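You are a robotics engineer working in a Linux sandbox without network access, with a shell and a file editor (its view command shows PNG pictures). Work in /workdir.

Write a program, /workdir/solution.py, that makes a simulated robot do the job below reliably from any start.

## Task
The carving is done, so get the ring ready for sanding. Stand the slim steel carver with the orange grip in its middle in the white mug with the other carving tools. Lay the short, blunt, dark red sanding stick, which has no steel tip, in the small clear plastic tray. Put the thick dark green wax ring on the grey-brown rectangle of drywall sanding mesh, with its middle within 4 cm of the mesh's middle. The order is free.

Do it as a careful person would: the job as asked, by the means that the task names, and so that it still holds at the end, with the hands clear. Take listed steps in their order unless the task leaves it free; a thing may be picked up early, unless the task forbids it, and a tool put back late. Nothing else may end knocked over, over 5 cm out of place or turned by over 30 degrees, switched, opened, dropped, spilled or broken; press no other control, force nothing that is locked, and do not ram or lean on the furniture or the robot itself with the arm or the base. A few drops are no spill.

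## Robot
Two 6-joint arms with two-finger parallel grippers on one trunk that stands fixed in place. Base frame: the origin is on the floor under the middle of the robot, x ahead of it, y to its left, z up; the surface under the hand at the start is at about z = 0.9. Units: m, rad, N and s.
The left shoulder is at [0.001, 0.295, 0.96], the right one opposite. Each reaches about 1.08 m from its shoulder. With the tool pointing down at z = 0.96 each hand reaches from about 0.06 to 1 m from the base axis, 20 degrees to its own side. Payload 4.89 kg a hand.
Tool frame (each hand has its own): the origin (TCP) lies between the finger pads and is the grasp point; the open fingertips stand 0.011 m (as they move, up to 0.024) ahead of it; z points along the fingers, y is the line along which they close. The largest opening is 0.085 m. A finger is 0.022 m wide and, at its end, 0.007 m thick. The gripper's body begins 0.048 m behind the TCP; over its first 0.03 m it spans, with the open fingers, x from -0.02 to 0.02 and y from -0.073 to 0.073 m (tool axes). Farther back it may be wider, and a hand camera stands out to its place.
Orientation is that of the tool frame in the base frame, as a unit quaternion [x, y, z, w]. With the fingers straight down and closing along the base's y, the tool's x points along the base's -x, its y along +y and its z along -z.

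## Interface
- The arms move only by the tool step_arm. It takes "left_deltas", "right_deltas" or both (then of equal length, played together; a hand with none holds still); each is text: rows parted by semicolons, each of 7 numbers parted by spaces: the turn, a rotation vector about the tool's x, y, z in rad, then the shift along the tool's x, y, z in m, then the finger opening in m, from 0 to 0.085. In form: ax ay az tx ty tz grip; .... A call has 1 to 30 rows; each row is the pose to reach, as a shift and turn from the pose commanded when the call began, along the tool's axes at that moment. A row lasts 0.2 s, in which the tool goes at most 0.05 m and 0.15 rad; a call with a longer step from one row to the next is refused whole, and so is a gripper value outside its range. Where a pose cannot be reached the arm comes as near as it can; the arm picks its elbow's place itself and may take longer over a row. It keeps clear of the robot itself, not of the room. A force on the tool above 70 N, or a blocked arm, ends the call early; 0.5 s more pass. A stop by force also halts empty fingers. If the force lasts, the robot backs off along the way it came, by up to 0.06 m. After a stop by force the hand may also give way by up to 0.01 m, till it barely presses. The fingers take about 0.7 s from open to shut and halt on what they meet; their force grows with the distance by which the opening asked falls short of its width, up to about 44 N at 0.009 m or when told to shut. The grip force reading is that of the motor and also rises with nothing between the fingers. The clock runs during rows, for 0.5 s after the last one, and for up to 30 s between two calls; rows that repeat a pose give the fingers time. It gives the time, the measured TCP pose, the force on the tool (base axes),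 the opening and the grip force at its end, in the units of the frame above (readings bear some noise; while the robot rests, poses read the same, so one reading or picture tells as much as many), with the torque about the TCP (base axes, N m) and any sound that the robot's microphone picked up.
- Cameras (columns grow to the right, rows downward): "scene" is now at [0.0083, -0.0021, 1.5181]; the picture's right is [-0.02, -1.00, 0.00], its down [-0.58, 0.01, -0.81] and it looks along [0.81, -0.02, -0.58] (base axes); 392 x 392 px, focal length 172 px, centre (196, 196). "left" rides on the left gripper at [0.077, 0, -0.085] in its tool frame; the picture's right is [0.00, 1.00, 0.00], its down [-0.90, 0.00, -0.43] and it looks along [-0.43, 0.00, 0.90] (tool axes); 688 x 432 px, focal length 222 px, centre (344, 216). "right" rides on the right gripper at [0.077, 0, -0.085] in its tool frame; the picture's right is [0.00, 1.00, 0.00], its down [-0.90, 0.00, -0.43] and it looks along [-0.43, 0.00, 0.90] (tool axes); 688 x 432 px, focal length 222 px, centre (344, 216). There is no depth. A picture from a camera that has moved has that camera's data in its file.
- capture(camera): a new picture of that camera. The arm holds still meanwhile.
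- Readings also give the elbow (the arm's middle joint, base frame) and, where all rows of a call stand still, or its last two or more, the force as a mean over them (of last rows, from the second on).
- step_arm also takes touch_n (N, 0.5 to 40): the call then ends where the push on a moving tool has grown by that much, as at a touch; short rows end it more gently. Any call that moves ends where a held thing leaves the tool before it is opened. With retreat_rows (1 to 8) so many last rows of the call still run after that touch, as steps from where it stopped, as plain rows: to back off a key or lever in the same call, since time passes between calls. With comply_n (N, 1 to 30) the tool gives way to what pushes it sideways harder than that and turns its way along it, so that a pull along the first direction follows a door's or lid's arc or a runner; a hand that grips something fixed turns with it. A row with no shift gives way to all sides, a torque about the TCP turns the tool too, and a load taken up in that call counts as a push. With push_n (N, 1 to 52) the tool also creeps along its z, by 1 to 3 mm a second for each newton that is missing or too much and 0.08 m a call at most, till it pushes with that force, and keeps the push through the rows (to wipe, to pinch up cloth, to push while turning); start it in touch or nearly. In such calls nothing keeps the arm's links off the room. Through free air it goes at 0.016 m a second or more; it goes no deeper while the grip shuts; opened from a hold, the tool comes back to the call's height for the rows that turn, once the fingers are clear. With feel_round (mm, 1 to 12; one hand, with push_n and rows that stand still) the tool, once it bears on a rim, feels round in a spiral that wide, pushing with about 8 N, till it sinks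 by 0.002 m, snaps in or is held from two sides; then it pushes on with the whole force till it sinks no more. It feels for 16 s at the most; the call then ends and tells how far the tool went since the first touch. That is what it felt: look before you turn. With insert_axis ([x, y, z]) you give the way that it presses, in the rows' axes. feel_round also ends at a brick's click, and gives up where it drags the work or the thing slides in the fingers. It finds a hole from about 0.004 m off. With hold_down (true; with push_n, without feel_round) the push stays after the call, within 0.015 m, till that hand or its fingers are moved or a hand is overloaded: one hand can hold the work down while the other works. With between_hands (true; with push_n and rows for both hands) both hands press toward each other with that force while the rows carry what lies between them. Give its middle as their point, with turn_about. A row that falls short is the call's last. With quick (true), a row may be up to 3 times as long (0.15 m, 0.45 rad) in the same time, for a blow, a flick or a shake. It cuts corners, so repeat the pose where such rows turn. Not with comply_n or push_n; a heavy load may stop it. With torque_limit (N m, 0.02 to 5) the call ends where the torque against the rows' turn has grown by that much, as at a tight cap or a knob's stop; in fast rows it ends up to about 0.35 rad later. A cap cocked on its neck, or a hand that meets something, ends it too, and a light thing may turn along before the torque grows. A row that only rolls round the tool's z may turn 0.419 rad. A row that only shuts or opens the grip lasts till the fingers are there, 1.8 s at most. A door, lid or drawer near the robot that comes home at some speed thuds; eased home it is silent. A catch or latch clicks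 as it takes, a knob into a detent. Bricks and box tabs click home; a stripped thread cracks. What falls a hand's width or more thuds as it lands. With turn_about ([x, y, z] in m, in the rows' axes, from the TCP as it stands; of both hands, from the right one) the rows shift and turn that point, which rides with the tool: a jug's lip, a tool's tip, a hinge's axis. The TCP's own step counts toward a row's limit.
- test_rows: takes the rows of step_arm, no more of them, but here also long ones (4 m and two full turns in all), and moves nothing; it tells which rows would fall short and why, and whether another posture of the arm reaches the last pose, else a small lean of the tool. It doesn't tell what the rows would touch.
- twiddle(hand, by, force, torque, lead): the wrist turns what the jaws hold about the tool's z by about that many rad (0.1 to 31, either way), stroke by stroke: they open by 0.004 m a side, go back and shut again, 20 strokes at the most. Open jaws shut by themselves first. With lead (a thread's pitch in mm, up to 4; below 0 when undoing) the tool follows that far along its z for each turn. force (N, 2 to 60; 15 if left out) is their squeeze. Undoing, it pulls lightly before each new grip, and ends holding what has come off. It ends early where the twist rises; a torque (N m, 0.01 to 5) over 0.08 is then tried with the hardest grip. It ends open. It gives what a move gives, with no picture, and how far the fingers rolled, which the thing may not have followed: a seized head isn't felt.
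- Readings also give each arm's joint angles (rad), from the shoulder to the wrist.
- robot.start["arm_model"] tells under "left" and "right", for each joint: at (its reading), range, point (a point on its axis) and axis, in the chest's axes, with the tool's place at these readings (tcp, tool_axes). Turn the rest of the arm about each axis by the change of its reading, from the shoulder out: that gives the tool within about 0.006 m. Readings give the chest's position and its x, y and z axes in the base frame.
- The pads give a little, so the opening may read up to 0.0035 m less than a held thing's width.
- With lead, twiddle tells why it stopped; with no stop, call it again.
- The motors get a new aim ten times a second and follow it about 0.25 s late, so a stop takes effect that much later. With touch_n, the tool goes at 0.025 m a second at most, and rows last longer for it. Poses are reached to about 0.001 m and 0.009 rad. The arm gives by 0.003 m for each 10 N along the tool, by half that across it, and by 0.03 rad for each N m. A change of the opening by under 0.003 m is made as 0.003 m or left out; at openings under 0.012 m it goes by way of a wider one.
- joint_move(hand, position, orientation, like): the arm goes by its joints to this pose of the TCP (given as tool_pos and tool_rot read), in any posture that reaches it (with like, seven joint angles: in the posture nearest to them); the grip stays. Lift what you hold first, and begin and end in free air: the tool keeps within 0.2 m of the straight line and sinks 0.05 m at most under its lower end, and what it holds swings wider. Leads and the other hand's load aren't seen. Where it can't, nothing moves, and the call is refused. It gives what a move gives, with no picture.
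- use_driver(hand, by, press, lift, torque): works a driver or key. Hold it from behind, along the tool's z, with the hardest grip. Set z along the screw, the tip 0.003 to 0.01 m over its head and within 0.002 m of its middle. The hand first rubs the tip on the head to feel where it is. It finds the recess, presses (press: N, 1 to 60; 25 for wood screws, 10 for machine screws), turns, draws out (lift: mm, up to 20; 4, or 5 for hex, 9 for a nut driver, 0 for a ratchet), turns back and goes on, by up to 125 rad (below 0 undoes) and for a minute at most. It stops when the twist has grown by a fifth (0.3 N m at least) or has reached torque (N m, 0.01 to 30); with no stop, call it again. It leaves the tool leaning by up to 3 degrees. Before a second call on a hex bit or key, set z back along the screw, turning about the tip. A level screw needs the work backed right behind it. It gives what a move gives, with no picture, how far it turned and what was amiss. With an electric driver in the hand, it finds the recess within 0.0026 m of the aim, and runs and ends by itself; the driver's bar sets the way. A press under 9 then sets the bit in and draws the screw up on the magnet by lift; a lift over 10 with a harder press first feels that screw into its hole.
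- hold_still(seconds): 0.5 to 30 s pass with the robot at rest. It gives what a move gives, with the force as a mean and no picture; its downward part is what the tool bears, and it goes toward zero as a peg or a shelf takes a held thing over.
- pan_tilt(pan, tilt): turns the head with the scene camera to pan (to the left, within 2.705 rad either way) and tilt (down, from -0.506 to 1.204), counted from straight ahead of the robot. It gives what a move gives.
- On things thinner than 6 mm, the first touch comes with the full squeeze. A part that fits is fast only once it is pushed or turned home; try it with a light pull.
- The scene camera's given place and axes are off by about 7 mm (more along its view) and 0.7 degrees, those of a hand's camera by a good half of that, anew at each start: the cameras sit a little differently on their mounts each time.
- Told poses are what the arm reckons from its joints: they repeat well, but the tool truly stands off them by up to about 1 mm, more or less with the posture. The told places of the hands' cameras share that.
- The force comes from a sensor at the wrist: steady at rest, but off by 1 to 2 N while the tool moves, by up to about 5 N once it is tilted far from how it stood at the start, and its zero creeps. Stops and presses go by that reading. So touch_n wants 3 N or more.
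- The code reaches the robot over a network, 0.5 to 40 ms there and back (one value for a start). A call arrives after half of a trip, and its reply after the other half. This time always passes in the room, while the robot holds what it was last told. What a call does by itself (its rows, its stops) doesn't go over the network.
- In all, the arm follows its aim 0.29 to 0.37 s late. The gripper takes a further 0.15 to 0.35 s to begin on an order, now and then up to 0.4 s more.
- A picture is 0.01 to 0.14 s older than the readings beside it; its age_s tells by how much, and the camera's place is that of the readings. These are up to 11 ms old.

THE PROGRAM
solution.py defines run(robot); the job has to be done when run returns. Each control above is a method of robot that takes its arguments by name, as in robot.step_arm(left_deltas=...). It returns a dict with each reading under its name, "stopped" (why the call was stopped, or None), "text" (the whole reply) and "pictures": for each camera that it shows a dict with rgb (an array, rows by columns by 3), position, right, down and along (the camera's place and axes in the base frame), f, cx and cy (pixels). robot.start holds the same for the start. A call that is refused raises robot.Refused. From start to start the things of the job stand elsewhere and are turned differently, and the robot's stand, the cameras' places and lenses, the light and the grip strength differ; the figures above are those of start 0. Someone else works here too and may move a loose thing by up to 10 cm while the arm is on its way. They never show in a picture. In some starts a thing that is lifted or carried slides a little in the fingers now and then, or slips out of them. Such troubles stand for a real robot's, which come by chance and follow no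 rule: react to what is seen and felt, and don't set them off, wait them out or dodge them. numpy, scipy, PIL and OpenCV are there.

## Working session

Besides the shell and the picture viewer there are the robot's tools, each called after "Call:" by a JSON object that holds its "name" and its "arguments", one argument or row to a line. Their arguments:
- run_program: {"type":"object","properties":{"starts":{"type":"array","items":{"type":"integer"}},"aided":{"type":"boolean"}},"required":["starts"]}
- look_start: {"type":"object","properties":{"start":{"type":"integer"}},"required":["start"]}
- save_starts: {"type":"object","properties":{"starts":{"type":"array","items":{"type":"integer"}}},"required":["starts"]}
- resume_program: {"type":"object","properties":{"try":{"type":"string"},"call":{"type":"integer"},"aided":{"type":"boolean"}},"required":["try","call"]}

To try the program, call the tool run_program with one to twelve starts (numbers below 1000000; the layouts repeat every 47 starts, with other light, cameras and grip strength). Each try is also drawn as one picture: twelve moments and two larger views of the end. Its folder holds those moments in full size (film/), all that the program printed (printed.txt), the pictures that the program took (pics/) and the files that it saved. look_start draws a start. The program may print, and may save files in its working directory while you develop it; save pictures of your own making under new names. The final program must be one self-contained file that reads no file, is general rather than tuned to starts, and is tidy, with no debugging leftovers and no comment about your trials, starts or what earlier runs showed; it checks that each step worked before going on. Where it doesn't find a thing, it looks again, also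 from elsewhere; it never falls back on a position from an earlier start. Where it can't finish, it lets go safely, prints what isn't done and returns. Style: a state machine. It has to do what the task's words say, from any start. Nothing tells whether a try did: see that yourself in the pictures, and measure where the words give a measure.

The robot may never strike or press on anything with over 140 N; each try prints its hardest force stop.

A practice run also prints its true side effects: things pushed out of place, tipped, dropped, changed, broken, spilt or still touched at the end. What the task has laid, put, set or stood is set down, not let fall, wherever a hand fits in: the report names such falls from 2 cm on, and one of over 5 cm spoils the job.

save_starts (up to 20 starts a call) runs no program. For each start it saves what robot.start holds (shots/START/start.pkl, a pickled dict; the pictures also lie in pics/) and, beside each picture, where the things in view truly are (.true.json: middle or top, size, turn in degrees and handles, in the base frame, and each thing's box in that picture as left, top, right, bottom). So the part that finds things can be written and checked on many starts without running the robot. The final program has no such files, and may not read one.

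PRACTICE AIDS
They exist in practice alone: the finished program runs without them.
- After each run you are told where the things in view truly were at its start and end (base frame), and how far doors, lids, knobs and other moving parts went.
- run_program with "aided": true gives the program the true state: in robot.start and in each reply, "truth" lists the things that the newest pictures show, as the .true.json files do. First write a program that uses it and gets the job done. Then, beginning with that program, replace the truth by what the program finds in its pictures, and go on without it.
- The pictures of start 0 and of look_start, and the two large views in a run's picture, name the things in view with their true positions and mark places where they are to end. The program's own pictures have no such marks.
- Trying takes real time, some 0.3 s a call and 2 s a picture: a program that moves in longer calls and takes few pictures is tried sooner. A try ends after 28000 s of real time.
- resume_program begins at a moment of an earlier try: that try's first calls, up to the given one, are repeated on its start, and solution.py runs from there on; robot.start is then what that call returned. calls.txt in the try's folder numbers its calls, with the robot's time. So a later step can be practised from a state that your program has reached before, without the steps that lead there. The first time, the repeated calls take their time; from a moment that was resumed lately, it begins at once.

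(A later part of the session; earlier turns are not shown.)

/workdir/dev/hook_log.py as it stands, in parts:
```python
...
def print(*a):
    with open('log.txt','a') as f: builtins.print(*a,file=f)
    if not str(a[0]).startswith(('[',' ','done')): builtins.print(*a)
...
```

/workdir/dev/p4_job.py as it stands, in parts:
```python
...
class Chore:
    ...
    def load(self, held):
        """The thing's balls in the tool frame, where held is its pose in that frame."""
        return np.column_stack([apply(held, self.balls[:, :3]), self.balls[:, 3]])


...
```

```bash
cd /workdir; cat dev/p2_vision.py; echo ------; cat dev/hook_truth.py; echo ------; cat dev/hook_log.py; echo -----; cat dev/p3_motion.py
```

```text
# -------------------------------------------------------------------------------------- vision

LENS = shift(0.077, 0, -0.085) @ turn("y", -0.4445) @ turn("z", np.pi / 2)
MUG_RADIUS, MUG_BORE, MUG_HEIGHT, MUG_FLOOR = 0.04, 0.036, 0.096, 0.005
TRAY_FLOOR = 0.003

@dataclass(frozen=True, eq=False)
class Thing:
    name: str
STICK,TRAY,CARVER,MUG,RING,MESH=[Thing(n) for n in ('sanding stick','tray','carver','mug','ring','mesh')]

class Picture:
    def __init__(self, data, tool, gap, offset): pass
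    def calibrate(self): return np.zeros(3)
def find(picture, thing, near=None, within=0.14): pass
def find_held(picture, thing, held): return held
def find_clutter(pictures, known): return np.zeros((0,3))
------

OUT={STICK:box(.074,.012,0,.016),TRAY:box(.09,.06,0,.02),CARVER:box(.056,.007,0,.007),MUG:np.vstack([circle(.04,0),circle(.04,.096)]),RING:np.vstack([circle(.013,0),circle(.013,.012)]),MESH:box(.23,.093,0,0)}
Thing.outline=property(lambda s:OUT[s])
def _edge(s):
    o=s.outline; top=o[o[:,2]==o[:,2].max()]; top=top[np.argsort(np.arctan2(top[:,1],top[:,0]))]
    e=np.linspace(top,np.roll(top,1,0),max(2,96//len(top))).reshape(-1,3)
    return np.vstack([e*[1,1,k] for k in (0.4,0.7,1)])
Thing.edge_points=_edge
def _change(s,a,b):
    d=0 if s in (MUG,RING,MESH) else (yaw_of(b)-yaw_of(a)+np.pi/2)%np.pi-np.pi/2
    return shift(*place_of(b))@turn('z',d)@shift(*-place_of(a))
Thing.change=_change
def _bf(s,h):
    mid=s.outline.mean(0); c=apply(h,mid[None])[0]*[1,0,1]
    up=unit(h[:3,2]*[1,0,1]); x=np.cross([0,1,0],up)
    o=shift(*c); o[:3,:3]=np.stack([x,[0,1,0],up],-1)
    return o@shift(*-mid)
Thing.between_fingers=_bf
KNOWN={}
def absorb(tr):
    for t in tr or []:
        n=t['name']
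        if n=='wax ring blank':
            if RING not in KNOWN and t['centre'][1]<0: continue
            if t['yaw']==-135 and t['centre'][1]<-0.3: continue
            KNOWN[RING]=shift(*t['centre'][:2],t['foot_top_z'][0])
        elif n=='sanding stick': KNOWN[STICK]=shift(*t['centre'][:2],t['foot_top_z'][0])@turn('z',np.radians(t['yaw']+90))
        elif n=='spoon carver': KNOWN[CARVER]=shift(*t['centre'][:2],.9)@turn('z',np.radians(t['yaw'])); KNOWN['c']=t
        elif n=='clear box': KNOWN[TRAY]=shift(*t['top'][:2],.9)@turn('z',np.radians(t['yaw']))
        elif n=='mug': KNOWN[MUG]=shift(*t['top'][:2],.9)
        elif n=='drywall sanding screen': KNOWN[MESH]=shift(*t['centre'][:2],.9)@turn('z',np.radians(47))
        elif n=='needle tool': KNOWN['needle']=shift(*t['centre'])@turn('z',np.radians(t['yaw']))
def find(picture,thing,near=None,within=.14):
    if not KNOWN: absorb(TRUTH['start'])
    absorb(picture.truth); return KNOWN.get(thing)
def rod(a,b,r):
    a,b=np.array(a),np.array(b); d=unit(b-a); u=unit(np.cross(d,[.1,.2,1])); v=np.cross(d,u); c=circle(r,0,8)
    return (np.linspace(a,b,int(np.linalg.norm(b-a)/.003)+2)[:,None]+c[:,:1]*u+c[:,1:2]*v).reshape(-1,3)
def find_mug_tools(p,m):
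    out=[]
    for c,h in (((-.015,.006),176),((-.009,-.016),266),((.015,-.007),0),((.010,.014),72)):
        c=np.array([*c,.072]); d=np.array([.5*np.cos(np.radians(h)),.5*np.sin(np.radians(h)),.866])
        out+=[rod(c-.077*d,c+.08*d,.0015),rod(c-.04*d,c+.04*d,.005)]
    return np.vstack(out)
def find_beside_ring(p,r): return apply(KNOWN['needle'],rod((-.062,0,0),(.04,0,0),.004))
def carver_in_mug(p,m): absorb(p.truth); print('   ',KNOWN['c']); return KNOWN['c']['centre'][2]>.95
def find_clutter(ps,known):
    m=KNOWN[MUG]@shift(-.721,.325,0)
    g=lambda l,w,h: np.stack(grid(np.arange(-l/2,l/2,.005),np.arange(-w/2,w/2,.005),[h/2,h]),-1)
    return np.vstack([apply(m@shift(.962,-.353)@turn('z',-.785),g(.11,.06,.044)),apply(m@shift(.905,-.296)@turn('z',-.785),g(.06,.025,.042)),apply(m@shift(.945,-.04),g(.03,.03,.032))])
------


import pickle, time
LOG=[]; TRUTH={}
import builtins
def print(*a):
    with open('log.txt','a') as f: builtins.print(*a,file=f)
    if not str(a[0]).startswith(('[',' ','done')): builtins.print(*a)
_snap=Arm.snap
def snap(self):
    r=self.robot.capture(camera=self.hand); data=r['pictures'][self.hand]
    p=Picture(data,self.pose,self.gap,self.lens_offset); p.truth=r.get('truth'); p.n=len(LOG)
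    LOG.append(dict(name=STATE[0],cam=self.hand,pic=data,truth=r.get('truth'),pose=self.pose,gap=self.gap,held=JOB[0].held,offset=self.lens_offset,at={k.name:v for k,v in JOB[0].scene.at.items()}))
    return p
Arm.snap=snap
STATE=['']; JOB=[None]
def wrap(name):
    f=getattr(Job,name)
    def g(self):
        JOB[0]=self; STATE[0]=name+':'+(self.chore.thing.name if self.chore else '')
        t=time.process_time()
        try: return f(self)
        finally:
            if name not in('choose',): print(f"[{self.arm.reply['t']:.0f}s cpu{time.process_time()-t:.1f} pic{len(LOG)}] {STATE[0]} p={np.round(place_of(self.arm.pose),3)} z={np.round(self.arm.pose[:3,2],2)} gap={self.arm.gap:.4f}")
    g.__name__=name
    setattr(Job,name,g)
for n in 'survey choose prepare approach take carry set_down check recover review finish'.split(): wrap(n)
_feel=Arm.feel
def feel(self,goal,*a,**k):
    r=_feel(self,goal,*a,**k)
    print('   feel',r,'short',np.round(place_of(self.pose)-place_of(goal),4),'tip',round(apply(self.pose,fingertips(self.gap))[:,2].min(),4),'roll',round(np.degrees(np.arcsin(self.pose[2,1]))),'q',np.round(self.joints[[2,5]],2), '' if not r or 'as much as' in self.reply['stopped'] else self.reply['stopped'])
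    return r
Arm.feel=feel
_follow=Arm.follow
def follow(self,*a,**k):
    r=_follow(self,*a,**k)
    for l in self.reply['text'].split('\n'):
        if 'sound' in l or 'hear' in l: print('   ',l)
    return r
Arm.follow=follow
_run=run
def run(robot):
    TRUTH['start']=robot.start.get('truth')
    try: _run(robot)
    finally: pickle.dump(LOG,open('log.pkl','wb'))
-----
# -------------------------------------------------------------------------------------- motion

class Trouble(Exception):
    """A step did not work."""


class Arm:
    """One arm with its gripper and camera."""

    ROUTE_ROOM = 0.02

    def __init__(self, robot, hand):
        self.robot, self.hand = robot, hand
        self.reply = robot.start
        self.opening = WIDE_OPEN
        self.load = None
        self.lens_offset = np.zeros(3)

    @property
    def pose(self):
        pose = shift(*self.reply[f"{self.hand}_tool_pos"])
        pose[:3, :3] = Rotation.from_quat(self.reply[f"{self.hand}_tool_rot"]).as_matrix()
        return pose

    @property
    def joints(self):
        return np.delete(self.reply[f"{self.hand}_joint angles"], 2)

    @property
    def gap(self):
        return float(np.clip(self.reply[f"{self.hand}_finger_gap"], 0, WIDE_OPEN))

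    def follow(self, poses, **options):
        """Go through the poses, one a row. Gives the reason if the arm was stopped."""
        for first in range(0, len(poses), 30):
            steps = np.linalg.inv(self.pose) @ poses[first:first + 30]
            rows = np.column_stack([Rotation.from_matrix(steps[:, :3, :3]).as_rotvec(),
                                    place_of(steps), np.full(len(steps), self.opening)])
            text = ";".join(" ".join(f"{value:.5f}" for value in row) for row in rows)
            try:
                self.reply = self.robot.step_arm(**{f"{self.hand}_deltas": text}, **options)
            except self.robot.Refused as refusal:
                raise Trouble(f"a move was refused ({refusal})") from refusal
            if self.reply["stopped"]:
                return self.reply["stopped"]
        return None

    def _line(self, goal, step):
        start = self.pose
        spin = Rotation.from_matrix(start[:3, :3].T @ goal[:3, :3]).as_rotvec()
        way = place_of(goal) - place_of(start)
        count = int(max(np.linalg.norm(way) / step, np.linalg.norm(spin) / 0.08)) + 1
        share = np.arange(1, count + 1)[:, None] / count
        poses = shift(*(place_of(start) + share * way).T)
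        poses[:, :3, :3] = start[:3, :3] @ Rotation.from_rotvec(share * spin).as_matrix()
        return poses

    def _run(self, poses):
        stopped = self.follow(poses)
        if stopped:
            raise Trouble(f"the {self.hand} arm was stopped ({stopped})")
        if np.linalg.norm(place_of(self.pose) - place_of(poses[-1])) > 0.012:
            raise Trouble(f"the {self.hand} arm fell short")

    def glide(self, goal, step=0.015):
        """Go along a straight line."""
        self._run(self._line(goal, step))

    def feel(self, goal, step=0.002, force=3.5):
        """Go slowly along a straight line until something is touched; tells whether it was."""
        return bool(self.follow(self._line(goal, step), touch_n=force))

    def set_opening(self, opening):
        self.opening = float(np.clip(opening, 0, WIDE_OPEN))
        self.follow(np.stack([self.pose] * 3))

    def travel(self, goal, room):
        """Go to a pose by the shortest of several routes that keeps clear of the room."""
        end = joints_for(self.hand, goal)
        if np.isnan(end).any():
            raise Trouble("a pose is out of reach")
        gap = max(self.gap, self.opening)
        at_ends = room.clearance(self.hand, np.stack([self.joints, end]), gap, self.load)
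        best, best_slack = None, -np.inf
        for corners in self._routes(goal, end):
            path = self._sample(corners)
            poses = link_frames(self.hand, path)[2]
            wanted = np.full(len(path), self.ROUTE_ROOM)
            for pose, at_end in zip((self.pose, goal), at_ends):
                away = np.linalg.norm(place_of(poses) - place_of(pose), axis=1)
                wanted = np.minimum(wanted, at_end - 0.003 + 0.15 * away)
            free = room.clearance(self.hand, path, gap, self.load)
            slack = (free - wanted).min()
            if slack > best_slack and (free >= np.minimum(wanted, 0.008) - 0.002).all():
                best, best_slack = poses, slack
            if best_slack >= -0.001:
                break
        if best is None:
            raise Trouble("there is no free route")
        self._run(best[2::3])

    def snap(self):
        data = self.robot.capture(camera=self.hand)["pictures"][self.hand]
        return Picture(data, self.pose, self.gap, self.lens_offset)

    def look(self, spot, distance, room, slant=0.0, aside=0.0):
        """Take a picture of a spot from above, slanting outward and aside by about these angles."""
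        away = outward(self.hand, spot)
        lean, spin, row = grid(np.arange(-0.3, 1.0, 0.1), np.radians(np.arange(-180, 180, 15)),
                               [0, 0.2, 0.4])
        sight = turn("z", np.arctan2(away[1], away[0])) @ turn("x", aside) @ turn("y", -lean)
        poses = (shift(*spot) @ sight @ shift(z=distance) @ turn("z", spin) @ FINGERS_DOWN
                 @ turn("x", -row) @ np.linalg.inv(LENS))
        effort = np.abs(joints_for(self.hand, poses) - self.joints) @ [1, 1, 0.5, 0.5, 0.5, 0.3]
        costs = 10 * (lean - slant) ** 2 + 0.3 * effort + (1 + poses[:, 2, 2])
        index, _ = rate(self.hand, poses, costs, room, max(self.gap, self.opening), self.load,
                        wanted=0.03)
        if index is None:
            raise Trouble("there is no pose to look from")
        self.travel(poses[index], room)
        return self.snap()

    def _routes(self, goal, end):
        """Corners of routes in joint space: the direct one, then over raised and drawn-in poses."""
        yield [self.joints, end]
        anchors = np.stack([self.pose, link_frames(self.hand, (self.joints + end) / 2)[2], goal])
        away = outward(self.hand, place_of(anchors))
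        for up in (0, 0.02, 0.04, 0.07, 0.1, 0.14, 0.18):
            for back, aside in zip(*grid([0, 0.03, 0.08, 0.16], [0, 0.08, -0.08])):
                offset = [0, 0, up] - back * away + aside * np.cross([0, 0, 1], away)
                vias = joints_for(self.hand, shift(*offset.T) @ anchors)
                for chosen in ([1], [0], [2], [0, 2], [0, 1, 2]):
                    if not np.isnan(vias[chosen]).any():
                        yield [self.joints, *vias[chosen], end]

    def _leg(self, start, end):
        """Joint angles from start to end, the TCP on a straight line if the joints allow it."""
        plain = np.linspace(start, end, 40)
        poses = link_frames(self.hand, plain)[2]
        poses[:, :3, 3] = np.linspace(place_of(poses[0]), place_of(poses[-1]), len(poses))
        straight = np.vstack([start, joints_for(self.hand, poses[1:])])
        return straight if (np.abs(straight - plain) < 0.6).all() else plain

    def _sample(self, corners):
        """Joint angles along a route, three for each row that it takes."""
        fine = np.vstack([self._leg(a, b) for a, b in zip(corners, corners[1:])])
        poses = link_frames(self.hand, fine)[2]
        steps = np.linalg.inv(poses[:-1]) @ poses[1:]
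        rows = np.max([np.linalg.norm(place_of(steps), axis=1) / 0.035,
                       Rotation.from_matrix(steps[:, :3, :3]).magnitude() / 0.125,
                       np.abs(np.diff(fine, axis=0)).max(1) / 0.15], 0)
        rows = np.concatenate([[0], np.cumsum(rows)])
        marks = np.linspace(0, rows[-1], 3 * (int(rows[-1]) + 1) + 1)[1:]
        return np.column_stack([np.interp(marks, rows, column) for column in fine.T])


def rate(hand, poses, costs, room, gap, load=None, ways=(), wanted=0.008):
    """Add to the candidate poses' costs what they lack in reach and in free room.

    Each of the ways is a shift in the base frame at which a pose has to be feasible as well.
    Gives the index of the best candidate and its cost, which is infinite if none will do.
    """
    stages = [poses] + [shift(*np.transpose(way)) @ poses for way in ways]
    joints = np.stack([joints_for(hand, stage) for stage in stages])
    costs = (costs + 10 * np.maximum(0, 0.4 - joints[..., 2]).max(0) ** 2
             + 3 * np.maximum(0, np.abs(joints[0, :, 5]) - 2.8))
    order = np.argsort(costs)[:np.isfinite(costs).sum()]
    best, best_cost = None, np.inf
    for first in range(0, len(order), 40):
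        batch = order[first:first + 40]
        if costs[batch[0]] >= best_cost:
            break
        free = room.clearance(hand, joints[:, batch], gap, load, landing=True).min(0)
        totals = np.where(free > 0, costs[batch] + 3 * np.maximum(0, 1 - free / wanted) ** 2,
                          np.inf)
        if totals.min() < best_cost:
            best, best_cost = batch[totals.argmin()], totals.min()
    return best, best_cost


def above(hand, pose, height):
    """The pose raised, and drawn in toward the arm as far as its reach demands."""
    back = np.arange(0, 0.1, 0.005)[:, None] * outward(hand, place_of(pose))
    poses = shift(*([0, 0, height] - back).T) @ pose
    return poses[np.argmax(joints_for(hand, poses)[:, 2] > 0.2)]
```

```bash
cd /workdir; cat dev/p4_job.py
```

```text
# -------------------------------------------------------------------------------------- chores

RISE = np.array([0, 0, 0.026])      # the last stretch down to a thing, and the first one up


def rest_on(poses, points, level):
    """Shift poses up or down until the lowest of these points of theirs is at a level."""
    return shift(z=level - apply(poses, points)[..., 2].min(-1)) @ poses


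def pinch(pitch, gap):
    """Tool pose, pitched about its closing line, with the origin just inside the fingertips."""
    return turn("y", pitch) @ FINGERS_DOWN @ shift(z=0.005 - fingertip_z(gap))


class Chore:
    """One thing to be brought to one target by one hand."""

    text = thing = target = hand = None
    widths = (0, 0)         # openings that the fingers may read with the thing between them
    opening = 0.0           # opening with which they come down to it
    balls = None            # the thing's shape, for keeping it clear of others
    feels_bench = True      # whether the fingers find their height by touching the bench

    def plan_pick(self, scene):
        """The tool pose in which to close the fingers."""
        raise NotImplementedError

    def plan_place(self, scene, held, joints):
        """The tool pose in which to let go, and the shift from there to where it sets out."""
        raise NotImplementedError

    def is_done(self, scene, picture):
        raise NotImplementedError

    def _best(self, poses, costs, room, gap, **options):
        index, cost = rate(self.hand, poses, costs, room, gap, **options)
        return (None if index is None else poses[index]), cost

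    def _effort(self, poses, joints):
        return 0 if joints is None else 0.1 * np.abs(joints_for(self.hand, poses) - joints).sum(-1)

    def load(self, held):
        """The thing's balls in the tool frame, where held is its pose in that frame."""
        return np.column_stack([apply(held, self.balls[:, :3]), self.balls[:, 3]])


class LayStick(Chore):
    text = "lay the sanding stick in the clear tray"
    thing, target, hand = STICK, TRAY, "right"
    widths, opening = (0.007, 0.021), 0.034
    balls = chain((-0.03, 0, 0.008), (0.03, 0, 0.008), 0.007, 7)

    def plan_pick(self, scene):
        """Of the holds with which the tray can be reached too, take the plainest."""
        room = scene.room(without=STICK)
        pitches, offsets = grid(np.radians([0, 15, -15, 25, -25, 35, 45, 55]),
                                [0, 0.013, -0.013, 0.026, -0.026])
        hold_costs = pitches ** 2 + 500 * offsets ** 2
        flip, skew, roll = grid([0, np.pi], np.radians([0, 7, -7]),
                                np.radians(np.arange(-18, 19, 2)))
        best, best_cost = None, np.inf
        for k in np.argsort(hold_costs):
            if hold_costs[k] >= best_cost:
                break
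            hold = rest_on(shift(offsets[k]) @ pinch(pitches[k], 0.012), fingertips(0.012), 0.002)
            poses = scene.at[STICK] @ turn("z", flip + skew) @ self._rolled(roll, 0) @ hold
            poses = rest_on(poses, fingertips(self.opening), place_of(scene.at[STICK])[2] + 0.002)
            pose, cost = self._best(poses, hold_costs[k] + 25 * roll ** 2 + 25 * skew ** 2, room,
                                    self.opening, ways=[RISE], wanted=0.012)
            if cost < best_cost:
                cost += self._placing(scene, room, np.linalg.inv(hold), None)[1]
            if cost < best_cost:
                best, best_cost = pose, cost
        return best

    def plan_place(self, scene, held, joints):
        return self._placing(scene, scene.room(without=STICK), held, joints)[0], RISE

    @staticmethod
    def _rolled(roll, dip):
        return shift(z=0.008) @ turn("y", dip) @ turn("x", roll) @ shift(z=-0.008)

    def _placing(self, scene, room, held, joints):
        flip, lie, roll, dip = grid([0, np.pi], range(7), np.radians(np.arange(-36, 37, 3)),
                                    np.radians([0, 8, -8, 16, -16]))
        skew = np.radians([0, 0, 0, 12, -12, 23, -23])[lie]
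        side = np.array([0, 0.008, -0.008, 0, 0, 0, 0])[lie]
        sticks = scene.at[TRAY] @ shift(y=side) @ turn("z", flip + skew) @ self._rolled(roll, dip)
        poses = rest_on(sticks, STICK.outline, BENCH_Z + TRAY_FLOOR) @ np.linalg.inv(held)
        costs = (3 * roll ** 2 + 12 * dip ** 2 + 2 * skew ** 2 + 20 * np.abs(side)
                 + self._effort(poses, joints))
        return self._best(poses, costs, room, 0.018, ways=[RISE, -0.035 * poses[:, :3, 2]])

    def is_done(self, scene, picture):
        stick = find(picture, STICK, near=scene.at[TRAY])
        if stick is None:
            return False
        ends = apply(np.linalg.inv(scene.at[TRAY]) @ stick, box(0.074, 0, 0, 0))
        return bool((np.abs(ends[:, :2]) < [0.045, 0.027]).all())


class StandCarver(Chore):
    text = "stand the orange carver in the mug"
    thing, target, hand = CARVER, MUG, "right"
    widths, opening = (0.0015, 0.011), 0.024
    balls = chain((-0.072, 0, 0.0035), (0.072, 0, 0.0035), 0.0035, 19)
    FOOT = shift(-0.0755, 0, 0.0035)    # the end that goes into the mug, in the carver's frame
    STROKE = 0.108

    def plan_pick(self, scene):
        """Hold the grip near one end, the fingers slanting toward the other."""
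        flip, skew, roll, pitch = grid([0, np.pi], np.radians([0, 6, -6]), np.radians([0, 4, -4]),
                                       np.radians([30, 40, 50]))
        corner = shift(0.011, 0, -fingertip_z(self.opening))
        poses = (scene.at[CARVER] @ turn("z", flip) @ shift(0.021) @ turn("z", skew)
                 @ turn("x", roll) @ turn("y", pitch) @ FINGERS_DOWN @ corner)
        poses = rest_on(poses, fingertips(self.opening), BENCH_Z)
        costs = 60 * skew ** 2 + 200 * roll ** 2 + 5 * (pitch - np.radians(40)) ** 2
        return self._best(poses, costs, scene.room(without=CARVER), self.opening, ways=[RISE],
                          wanted=0.012)[0]

    def plan_place(self, scene, held, joints):
        """Go down the freest channel between the other tools, leaning toward the rim."""
        bearing, low, high, twist = grid(np.radians(np.arange(0, 360, 8)), [0.012, 0.017, 0.022],
                                         [0.021, 0.026], np.radians([-15, 0, 15]))
        foot = place_of(turn("z", bearing + twist) @ shift(low, 0, MUG_FLOOR))
        top = place_of(turn("z", bearing) @ shift(high, 0, MUG_HEIGHT))
        free = cKDTree(scene.mug_points()).query(np.linspace(foot, top, 30))[0].min(0)
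        foot, top = apply(scene.at[MUG], foot), apply(scene.at[MUG], top)
        for blocked in scene.blocked:
            free -= 0.006 * (np.linalg.norm(foot[:, :2] - blocked[:2], axis=1) < 0.012)
        line, spin, short = grid(np.argsort(-free)[:120], np.radians(np.arange(0, 360, 15)),
                                 [0, 0.006, 0.012])
        up = unit(top - foot)[line]
        across = unit(np.cross(up, [1, 0, 0]))
        frames = shift(*foot[line].T)
        frames[:, :3, :3] = np.stack([up, across, np.cross(up, across)], -1)
        poses = frames @ turn("x", spin) @ shift(short) @ np.linalg.inv(held @ self.FOOT)
        costs = 400 * (free.max() - free[line]) + 120 * short + self._effort(poses, joints)
        index, _ = rate(self.hand, poses, costs, scene.room(without=CARVER), 0.016,
                        ways=[0.03 * up, self.STROKE * up, -0.035 * poses[:, :3, 2]])
        return (None, None) if index is None else (poses[index], self.STROKE * up[index])

    def is_done(self, scene, picture):
        return carver_in_mug(picture, scene.at[MUG])


class PutRing(Chore):
    text = "put the green wax ring on the sanding mesh"
    thing, target, hand = RING, MESH, "left"
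    widths, opening = (0.019, 0.031), 0.04
    balls = np.column_stack([circle(0.008, 0.006, 6), np.full(6, 0.006)])
    feels_bench = False

    def plan_pick(self, scene):
        """Close along whatever lies next to the ring, both fingertips low on its wall.

        Where the reach demands a lean, it is about the closing line, on the fingers' corners.
        """
        spin, pitch, roll, side = grid(np.radians(np.arange(0, 360, 4)),
                                       np.radians([0, 6, -6, 12, -12, 20, 28, 36, 44]),
                                       np.radians([0, 2, -2, 4, -4]), [0, 0.002, -0.002])
        ring = scene.at[RING]
        corner = shift(0.011 * np.clip(pitch / 0.4, -1, 1), 0, -fingertip_z(0.026))
        poses = (ring @ turn("z", spin) @ shift(side) @ turn("x", roll) @ turn("y", pitch)
                 @ FINGERS_DOWN @ corner)
        poses = rest_on(poses, fingertips(0.026), place_of(ring)[2] + 0.001)
        costs = 200 * roll ** 2 + np.abs(pitch) + 150 * np.abs(side)
        return self._best(poses, costs, scene.room(without=RING), self.opening,
                          ways=[0.6 * RISE], wanted=0.008)[0]

    def plan_place(self, scene, held, joints):
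        """The ring is let go a hair over the mesh, which would slide away under a push."""
        away = outward(self.hand, place_of(scene.at[MESH]))
        spin, lean, near = grid(np.radians(np.arange(0, 360, 15)), np.radians([0, 5, 10, 15, 20]),
                                [0, 0.012])
        rings = (shift(*place_of(scene.at[MESH])) @ turn("z", np.arctan2(away[1], away[0]))
                 @ shift(-near) @ turn("y", -lean) @ turn("z", spin))
        lowest = np.vstack([apply(held, RING.outline), fingertips(0.026)])
        poses = rest_on(rings @ np.linalg.inv(held), lowest, BENCH_Z + 0.003)
        costs = 10 * lean ** 2 + 30 * near + self._effort(poses, joints)
        return self._best(poses, costs, scene.room(without=RING), self.opening, ways=[RISE],
                          wanted=0.02)[0], RISE

    def is_done(self, scene, picture):
        ring = find(picture, RING, near=scene.at[MESH])
        return ring is not None and apart(ring, scene.at[MESH]) < 0.032


# --------------------------------------------------------------------------------------- scene

class Scene:
    """What is known of the bench."""

    def __init__(self):
        self.at = {}                            # thing -> pose
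        self.clutter = np.zeros((0, 3))         # points on the things that are not of the job
        self.beside_ring = np.zeros((0, 3))
        self.mug_tools = np.zeros((0, 3))       # points on the tools in the mug, in its frame
        self.blocked = []                       # places where the carver did not go down

    def mug_points(self):
        wall = [circle(radius, z, 60) for radius in (MUG_BORE, MUG_RADIUS)
                for z in np.linspace(0, MUG_HEIGHT, 17)]
        return np.vstack([*wall, self.mug_tools])

    def room(self, without=None):
        clouds = [self.clutter, self.beside_ring]
        for thing, pose in self.at.items():
            if thing is MUG:
                handle = [circle(radius, z, 48) for radius in (0.06, 0.078)
                          for z in (0.03, 0.055, 0.08)]
                crown = [] if without is CARVER else [circle(0.057, 0.141, 48)]
                clouds.append(apply(pose, np.vstack([self.mug_points(), *handle, *crown])))
            elif thing is not without and thing is not MESH:
                clouds.append(apply(pose, thing.edge_points()))
        return Room(*clouds)


# ----------------------------------------------------------------------------------------- job

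def over(x, y, z, lean=0.0):
    return shift(x, y, z) @ turn("y", -lean) @ FINGERS_DOWN


PARKED = {"left": over(0.42, 0.4, 1.12), "right": over(0.42, -0.4, 1.12)}
SURVEY = {"left": [over(0.72, 0.3, 1.08, 0.3)],
          "right": [over(0.4, -0.38, 1.16), over(0.62, -0.2, 1.1, 0.15),
                    over(0.84, -0.12, 1.09, 0.35)]}
SEARCH = {"left": [over(0.85, 0.42, 1.06, 0.35), over(0.82, 0.15, 1.08, 0.3),
                   over(0.6, 0.0, 1.1, 0.15)],
          "right": [over(0.72, 0.02, 1.08, 0.2), over(0.86, -0.32, 1.1, 0.4),
                    over(0.6, -0.46, 1.1, 0.1), over(0.5, -0.2, 1.1), over(0.36, -0.5, 1.1, -0.2)]}
VIEWS = {MUG: (0.18, 0.0), TRAY: (0.2, 0.1), MESH: (0.26, 0.1), STICK: (0.2, 0.1),
         CARVER: (0.22, 0.1), RING: (0.18, 0.45)}       # distance and slant of a close look
MOST_TRIES = 6


class Job:
    """The state machine: each state is a method that returns the next one, or None at the end."""

    def __init__(self, robot):
        self.arms = {hand: Arm(robot, hand) for hand in ("left", "right")}
        self.scene = Scene()
        self.chores = [LayStick(), StandCarver(), PutRing()]
        self.tries = dict.fromkeys(self.chores, 0)
        self.done = set()
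        self.reviews = 0
        self.pictures = []
        self.chore = self.arm = None
        self.grasp = self.held = self.release = self.way_in = None

    def run(self):
        state = self.survey
        while state is not None:
            try:
                state = state()
            except Trouble as trouble:
                print(f"{state.__name__}: {trouble}")
                state = self.choose if state == self.recover else self.recover

    # States

    def survey(self):
        """Look over the bench with both hands and note where things are."""
        for hand in ("left", "right"):
            self.use(hand)
            self.scan(SURVEY[hand], list(VIEWS))
        self.locate(MUG)
        return self.choose

    def choose(self):
        """Take up the next chore that is still open."""
        for chore in self.chores:
            if chore not in self.done and self.tries[chore] < MOST_TRIES:
                self.tries[chore] += 1
                self.chore = chore
                return self.prepare
        return self.review

    def prepare(self):
        """Have a close look at the target, where it bears on the hold, and at the thing."""
        self.use(self.chore.hand)
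        if self.chore.target is TRAY or self.chore.target not in self.scene.at:
            self.locate(self.chore.target)
        self.locate(self.chore.thing)
        return self.approach

    def approach(self):
        """Hover over the thing until it is seen where the grasp was planned for."""
        arm, thing = self.arm, self.chore.thing
        for _ in range(4):
            planned_for = self.scene.at[thing]
            grasp = self.chore.plan_pick(self.scene)
            if grasp is None:
                raise Trouble(f"there is no safe way to take the {thing.name}")
            arm.opening = 0.05
            arm.travel(above(arm.hand, grasp, 0.055), self.scene.room())
            if not self.note(arm.snap(), thing, within=0.03):
                self.locate(thing)
                continue
            change = thing.change(planned_for, self.scene.at[thing])
            self.grasp = change @ grasp
            if (apart(self.grasp, grasp) < 0.005 and abs(yaw_of(change)) < 0.08
                    and np.isfinite(joints_for(arm.hand, self.grasp)).all()):
                return self.take
        raise Trouble(f"the {thing.name} does not stay where it is seen")

    def take(self):
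        """Come down, close the fingers and lift."""
        arm, chore = self.arm, self.chore
        arm.opening = chore.opening
        arm.glide(above(arm.hand, self.grasp, RISE[2]))
        if chore.feels_bench:
            arm.feel(shift(z=-0.007) @ self.grasp, step=0.003)
            if place_of(arm.pose)[2] > place_of(self.grasp)[2] + 0.005:
                raise Trouble("the fingers came down on something")
            arm.glide(shift(z=0.0012) @ arm.pose)
        elif arm.feel(self.grasp):
            arm.glide(shift(z=0.002) @ arm.pose)
        arm.set_opening(0)
        self.held = chore.thing.between_fingers(np.linalg.inv(arm.pose) @ self.scene.at[chore.thing])
        arm.load = chore.load(self.held)
        self.check_hold()
        arm.glide(above(arm.hand, arm.pose, 0.015), step=0.005)
        arm.glide(above(arm.hand, arm.pose, 0.02))
        self.check_hold(arm.snap())
        return self.carry

    def carry(self):
        """Bring the thing over its target, until target and hold are seen as they were planned."""
        arm, chore, scene = self.arm, self.chore, self.scene
        for _ in range(5):
            target, held = scene.at[chore.target], self.held
            release, self.way_in = chore.plan_place(scene, held, arm.joints)
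            if release is None:
                raise Trouble(f"there is no safe way to the {chore.target.name}")
            arm.travel(above(arm.hand, shift(*self.way_in) @ release, 0.012),
                       scene.room(without=chore.thing))
            picture = arm.snap()
            self.check_hold(picture)
            if not self.note(picture, chore.target, within=0.03):
                self.locate(chore.target)
                continue
            change = chore.target.change(target, scene.at[chore.target])
            self.release = change @ release @ held @ np.linalg.inv(self.held)
            moved = np.linalg.inv(release) @ self.release
            if (np.linalg.norm(place_of(moved)) < 0.005 and np.trace(moved) > 3.995
                    and np.isfinite(joints_for(arm.hand, self.release)).all()):
                return self.set_down
        raise Trouble(f"the {chore.target.name} does not stay where it is seen")

    def set_down(self):
        """Lower the thing until it touches, and let go if that is as deep as it should be."""
        arm = self.arm
        entry = shift(*self.way_in) @ self.release
        arm.glide(entry)
        beyond = 0.004 if self.chore.feels_bench else 0.0
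        arm.feel(shift(*(-beyond * unit(self.way_in))) @ self.release, step=0.003)
        if self.holding() and (place_of(arm.pose) - place_of(self.release))[2] > 0.01:
            self.scene.blocked.append(apply(self.release, arm.load[:1, :3])[0])
            arm.glide(entry, step=0.008)
            self.tries[self.chore] += 1
            if self.tries[self.chore] > MOST_TRIES:
                raise Trouble(f"the {self.chore.thing.name} does not go in")
            return self.carry
        self.let_go()
        return self.check

    def check(self):
        """See that the thing lies or stands where it should."""
        if self.chore.is_done(self.scene, self.locate(self.chore.target)):
            self.done.add(self.chore)
        else:
            print(f"check: the {self.chore.thing.name} is not in its place")
        return self.choose

    def recover(self):
        """Put down whatever is held and get the hand clear."""
        arm = self.arm
        if self.held is not None and self.holding():
            self.put_aside()
        if self.held is not None:
            self.let_go()
        elif place_of(arm.pose)[2] < BENCH_Z + 0.06:
            arm.glide(above(arm.hand, arm.pose, 0.03))
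        return self.choose

    def review(self):
        return self.finish

    def finish(self):
        """Draw the hand back and tell what is left."""
        try:
            self.park()
        except Trouble as trouble:
            print(f"finish: {trouble}")
        for chore in self.chores:
            print(("done: " if chore in self.done else "NOT done: ") + chore.text)

    # Helpers

    def park(self):
        self.arm.travel(PARKED[self.arm.hand], self.scene.room())

    def use(self, hand):
        """Work with this hand from now on, the other one out of its way."""
        if self.arm is not None and self.arm.hand != hand:
            self.park()
        self.arm = self.arms[hand]

    def room(self):
        return self.scene.room(without=None if self.held is None else self.chore.thing)

    def scan(self, poses, things):
        """Take pictures from these poses and note the best sighting of each of the things."""
        pictures = []
        for pose in poses:
            self.arm.travel(pose, self.room())
            pictures.append(self.arm.snap())
        self.pictures += pictures
        for thing in things:
            for picture in pictures:
                pose = find(picture, thing)
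                if pose is not None:
                    self.scene.at[thing] = pose
        self.scene.clutter = find_clutter(self.pictures, self.scene.at)

    def note(self, picture, thing, within=0.14):
        """Update a thing's pose from a picture; tells whether it was seen."""
        pose = find(picture, thing, near=self.scene.at[thing], within=within)
        if pose is not None:
            self.scene.at[thing] = pose
        return pose is not None

    def locate(self, thing):
        """Find a thing in a close view, searching for it if need be. Gives that picture."""
        distance, slant = VIEWS[thing]
        if self.held is None:
            self.arm.opening = WIDE_OPEN
        spot = place_of(self.scene.at[thing]) + [0, 0, thing.outline[:, 2].max()]
        picture = self.arm.look(spot, distance, self.room(), slant)
        self.note(picture, thing)
        if thing is MUG:
            self.scene.mug_tools = find_mug_tools(picture, self.scene.at[MUG])
        if thing is RING:
            self.arm.look(spot, distance, self.room(), slant, aside=0.45)
            self.scene.beside_ring = find_beside_ring(picture, self.scene.at[RING])
        return picture

    def holding(self):
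        return self.chore.widths[0] < self.arm.gap < self.chore.widths[1]

    def check_hold(self, picture=None):
        """Feel, and see in the picture, that the thing is in the fingers and how."""
        if not self.holding():
            raise Trouble(f"the {self.chore.thing.name} is not in the fingers")
        if picture is not None:
            self.held = find_held(picture, self.chore.thing, self.held)
            self.arm.load = self.chore.load(self.held)

    def put_aside(self):
        pass

    def let_go(self):
        arm = self.arm
        self.scene.at[self.chore.thing] = shift(*place_of(arm.pose @ self.held)[:2], BENCH_Z)
        self.held = arm.load = None
        arm.set_opening(arm.gap + 0.011)
        arm.glide(arm.pose @ shift(z=-0.04), step=0.008)


def run(robot):
    Job(robot).run()
```

```bash
cd /workdir; cat dev/mont.py dev/ed.py dev/fake.py; nproc; free -g; python3 -c "
import pickle
L=pickle.load(open('runs/008_start14/log.pkl','rb'))
for i,e in enumerate(L): print(i,e['name'],e['cam'],round(e['gap'],4),e['pic']['position'],e['pic']['f'],e['pic']['cx'],e['pic']['cy'])
print(L[0]['pic'].keys())
for t in L[2]['truth']: print(t)
"
```

```text
import sys,pickle
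from PIL import Image
def mont(ims,cols=2,scale=1.4,out='/workdir/dev/a.png'):
    ims=[Image.fromarray(i) for i in ims]
    w=int(max(i.width for i in ims)*scale);h=int(max(i.height for i in ims)*scale)
    W=Image.new('RGB',(w*cols,h*((len(ims)+cols-1)//cols)))
    for k,i in enumerate(ims): W.paste(i.resize((int(i.width*scale),int(i.height*scale)),Image.LANCZOS),((k%cols)*w,(k//cols)*h))
    W.save(out)
if __name__=='__main__':
    L=pickle.load(open(sys.argv[1]+'/log.pkl','rb'))
    mont([L[int(k)]['pic']['rgb'][::-1,::-1] for k in sys.argv[3:]],out=sys.argv[2])
def sub(f,a,b,n=1):
    f='/workdir/dev/'+f; s=open(f).read(); assert a in s,(f,a[:60]); open(f,'w').write(s.replace(a,b) if n==0 else s.replace(a,b,n))
def between(f,a,b,new):
    f='/workdir/dev/'+f; s=open(f).read(); i=s.index(a); j=s.index(b,i); open(f,'w').write(s[:i]+new+s[j:])
"""Kinematic stand-in: checks that the planner finds poses and routes on all layouts."""
import sys,pickle,numpy as np,os,time
sys.path.insert(0,'/workdir/dev')
from summ import things
from scipy.spatial.transform import Rotation as Rot
src=''.join(open('/workdir/dev/'+f).read() for f in ('p1_geom.py','p2_vision.py','p3_motion.py','p4_job.py','hook_truth.py'))
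def one(s,jitter=0,verbose=False):
    G={'__name__':'__main__'}; exec(compile(src,'sol','exec'),G)
    tr=things(s)
    if s==26: tr+=[t for t in things(14) if t['name']=='wax ring blank' and t['centre'][1]>0]
    ring=[t for t in tr if t['name']=='wax ring blank' and t['centre'][1]>0][0]
    tr.append(dict(name='needle tool',centre=np.array(ring['centre'])+[.014,-.019,-.002],yaw=8))
    G['TRUTH']={'start':tr}; G['Picture'].truth=None
    msgs=[]; G['print']=lambda m:msgs.append(m)
    class Fake:
        Refused=ValueError
        def __init__(f): f.start=pickle.load(open(f'/workdir/shots/{s}/start.pkl','rb')); f.st=dict(f.start); f.rows=0
        def capture(f,camera): return f.start
        def step_arm(f,touch_n=None,**k):
            (h,t),=k.items(); h=h[:-7]; rows=np.array([r.split() for r in t.split(';')],float); f.rows+=len(rows)
            z=np.vstack([np.zeros(7),rows]); R_=Rot.from_rotvec(z[:,:3])
            assert np.linalg.norm(np.diff(z[:,3:6],axis=0),axis=1).max()<.05 and (R_[:-1].inv()*R_[1:]).magnitude().max()<.15
            r=rows[-1]; R=Rot.from_quat(f.st[h+'_tool_rot']); p=f.st[h+'_tool_pos']+R.apply(r[3:6]); R=R*Rot.from_rotvec(r[:3])
            T=G['shift'](*p); T[:3,:3]=R.as_matrix()
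            lo,hi=G['JOINT_MIN'].copy(),G['JOINT_MAX'].copy(); G['JOINT_MIN']-=.1; G['JOINT_MAX']+=.1
            q=G['joints_for'](h,T); G['JOINT_MIN'],G['JOINT_MAX']=lo,hi
            if np.isnan(q).any(): msgs.append('UNREACHABLE '+str(p.round(3))); return dict(f.st)
            f.st.update({h+'_tool_pos':p,h+'_tool_rot':R.as_quat(),h+'_joint angles':np.insert(q,2,0),h+'_finger_gap':r[6] or {'sanding stick':.012,'carver':.007,'ring':.026}[job.chore.thing.name]})
            if touch_n: msgs.append(f"({np.degrees(np.arcsin(T[2,0])):.0f},{np.degrees(np.arcsin(T[2,1])):.0f},e{q[2]:.2f},c{1000*job.scene.room(without=job.chore.thing).clearance(h,q,f.st[h+'_finger_gap'],landing=True):.0f})")
            return dict(f.st)
    f=Fake(); job=G['Job'](f)
    for c in job.chores: c.is_done=lambda *a:True
    t=time.time(); job.run()
    out=[]; [out.append(m) for m in msgs if not m.startswith('done') and m not in out]
    return f'{s} {time.time()-t:.0f}s r{f.rows} '+' '.join(out)
if __name__=='__main__':
    from multiprocessing import Pool
    for r in Pool(2).imap(one,[int(a) for a in sys.argv[1:]] or range(47)): print(r,flush=True)
2
               total        used        free      shared  buff/cache   available
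Mem:               3           0           3           0           0           3
Swap:              0           0           0
0 survey: left 0.085 [0.6217 0.3001 1.1385] 222.0 344.0 216.0
1 survey: right 0.085 [ 0.3229 -0.3797  1.2451] 222.0 344.0 216.0
2 survey: right 0.085 [ 0.5326 -0.1996  1.1722] 222.0 344.0 216.0
3 survey: right 0.085 [ 0.7395 -0.119   1.1432] 222.0 344.0 216.0
4 survey: right 0.085 [ 0.8636 -0.3251  1.1754] 222.0 344.0 216.0
5 prepare:sanding stick right 0.085 [ 1.0482 -0.2134  1.1162] 222.0 344.0 216.0
6 prepare:sanding stick right 0.085 [0.8502 0.0378 1.1143] 222.0 344.0 216.0
7 approach:sanding stick right 0.0504 [0.8643 0.0271 1.0958] 222.0 344.0 216.0
8 take:sanding stick right 0.012 [0.8622 0.0264 1.076 ] 222.0 344.0 216.0
9 carry:sanding stick right 0.012 [ 1.0394 -0.1557  1.0772] 222.0 344.0 216.0
10 check:sanding stick right 0.085 [ 1.0486 -0.2124  1.1162] 222.0 344.0 216.0
11 prepare:carver right 0.085 [ 0.588  -0.493   1.1238] 222.0 344.0 216.0
12 approach:carver right 0.0499 [ 0.5882 -0.503   1.095 ] 222.0 344.0 216.0
13 take:carver right 0.0072 [ 0.5876 -0.5036  1.0757] 222.0 344.0 216.0
14 carry:carver right 0.0072 [ 0.8521 -0.4302  1.1422] 222.0 344.0 216.0
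15 check:carver right 0.085 [ 0.863  -0.3242  1.1773] 222.0 344.0 216.0
16 prepare:ring left 0.085 [0.9622 0.3741 1.0715] 222.0 344.0 216.0
17 prepare:ring left 0.085 [0.9576 0.3029 1.0566] 222.0 344.0 216.0
18 approach:ring left 0.0504 [1.0264 0.3816 1.0904] 222.0 344.0 216.0
19 take:ring left 0.0264 [1.0266 0.3806 1.0715] 222.0 344.0 216.0
20 carry:ring left 0.0264 [ 0.801  -0.1504  1.08  ] 222.0 344.0 216.0
21 check:ring left 0.085 [ 0.7788 -0.1456  1.1584] 222.0 344.0 216.0
dict_keys(['position', 'right', 'down', 'along', 'f', 'cx', 'cy', 'age_s', 'rgb'])
{'name': 'spoon carver', 'centre': [0.61, -0.497, 0.904], 'size': [0.151, 0.007, 0.007], 'yaw': -162.0, 'tilt': 0, 'foot_top_z': [0.9, 0.907]}
{'name': 'mug', 'top': [0.863, -0.325, 0.906], 'size': [0.053, 0.053], 'yaw': -135.0}
{'name': 'sanding stick', 'centre': [0.869, 0.048, 0.908], 'size': [0.012, 0.074, 0.016], 'yaw': -15.0, 'tilt': 0, 'foot_top_z': [0.9, 0.916]}
{'name': 'clear box', 'top': [1.087, -0.206, 0.904], 'size': [0.084, 0.054], 'yaw': -133.0}
{'name': 'wax ring blank', 'centre': [1.032, 0.37, 0.902], 'size': [0.027, 0.026, 0.012], 'yaw': -115.0, 'tilt': 0, 'foot_top_z': [0.896, 0.908]}
{'name': 'drywall sanding screen', 'centre': [0.799, -0.162, 0.9], 'corners': [[0.746, -0.27, 0.9], [0.903, -0.102, 0.9], [0.852, -0.055, 0.9], [0.695, -0.223, 0.9]], 'top_z': 0.9, 'own_corners': [[0.828, -0.063, 0.9], [0.702, -0.198, 0.9], [0.77, -0.261, 0.9], [0.896, -0.127, 0.9]], 'lies_open': 1.0}
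{'name': 'wax carver', 'centre': [0.848, -0.319, 0.972], 'size': [0.01, 0.01, 0.154], 'yaw': -116.0, 'tilt': 33, 'foot_top_z': [0.904, 1.041]}
{'name': 'wax carver', 'centre': [0.873, -0.311, 0.973], 'size': [0.01, 0.01, 0.154], 'yaw': -117.0, 'tilt': 32, 'foot_top_z': [0.904, 1.041]}
{'name': 'tool mug', 'centre': [0.85, -0.338, 0.948], 'size': [0.119, 0.08, 0.096], 'yaw': -135.0, 'tilt': 0, 'foot_top_z': [0.9, 0.996], 'handles': [[0.813, -0.375, 0.955]]}
{'name': 'wax carver', 'centre': [0.877, -0.331, 0.972], 'size': [0.01, 0.01, 0.154], 'yaw': -115.0, 'tilt': 33, 'foot_top_z': [0.904, 1.04]}
{'name': 'wax ring blank', 'centre': [0.76, -0.442, 0.904], 'size': [0.027, 0.026, 0.008], 'yaw': -135.0, 'tilt': 0, 'foot_top_z': [0.9, 0.908]}
{'name': 'flat wax file', 'centre': [0.655, -0.54, 0.906], 'size': [0.202, 0.017, 0.013], 'yaw': -133.0, 'tilt': 0, 'foot_top_z': [0.9, 0.913]}
{'name': 'wax ring blank', 'centre': [0.789, -0.484, 0.906], 'size': [0.027, 0.026, 0.012], 'yaw': -135.0, 'tilt': 0, 'foot_top_z': [0.9, 0.912]}
{'name': 'round file', 'centre': [0.688, -0.564, 0.906], 'size': [0.165, 0.011, 0.011], 'yaw': -134.0, 'tilt': 0, 'foot_top_z': [0.9, 0.911]}
{'name': 'top stack drawer', 'centre': [0.858, -0.251, 0.777], 'handles': [[0.728, -0.121, 0.793]], 'moves': 'slides', 'axis': [-0.71, 0.71, 0.0], 'now': 0.0, 'shut_open': [0.0, 0.34]}
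```

```bash
cd /workdir; python3 dev/mont.py runs/008_start14 dev/a.png 0 1 2 3 4 5; python3 dev/mont.py runs/008_start14 dev/b.png 6 7 8 9 10 11
```

```text
(no output)
```

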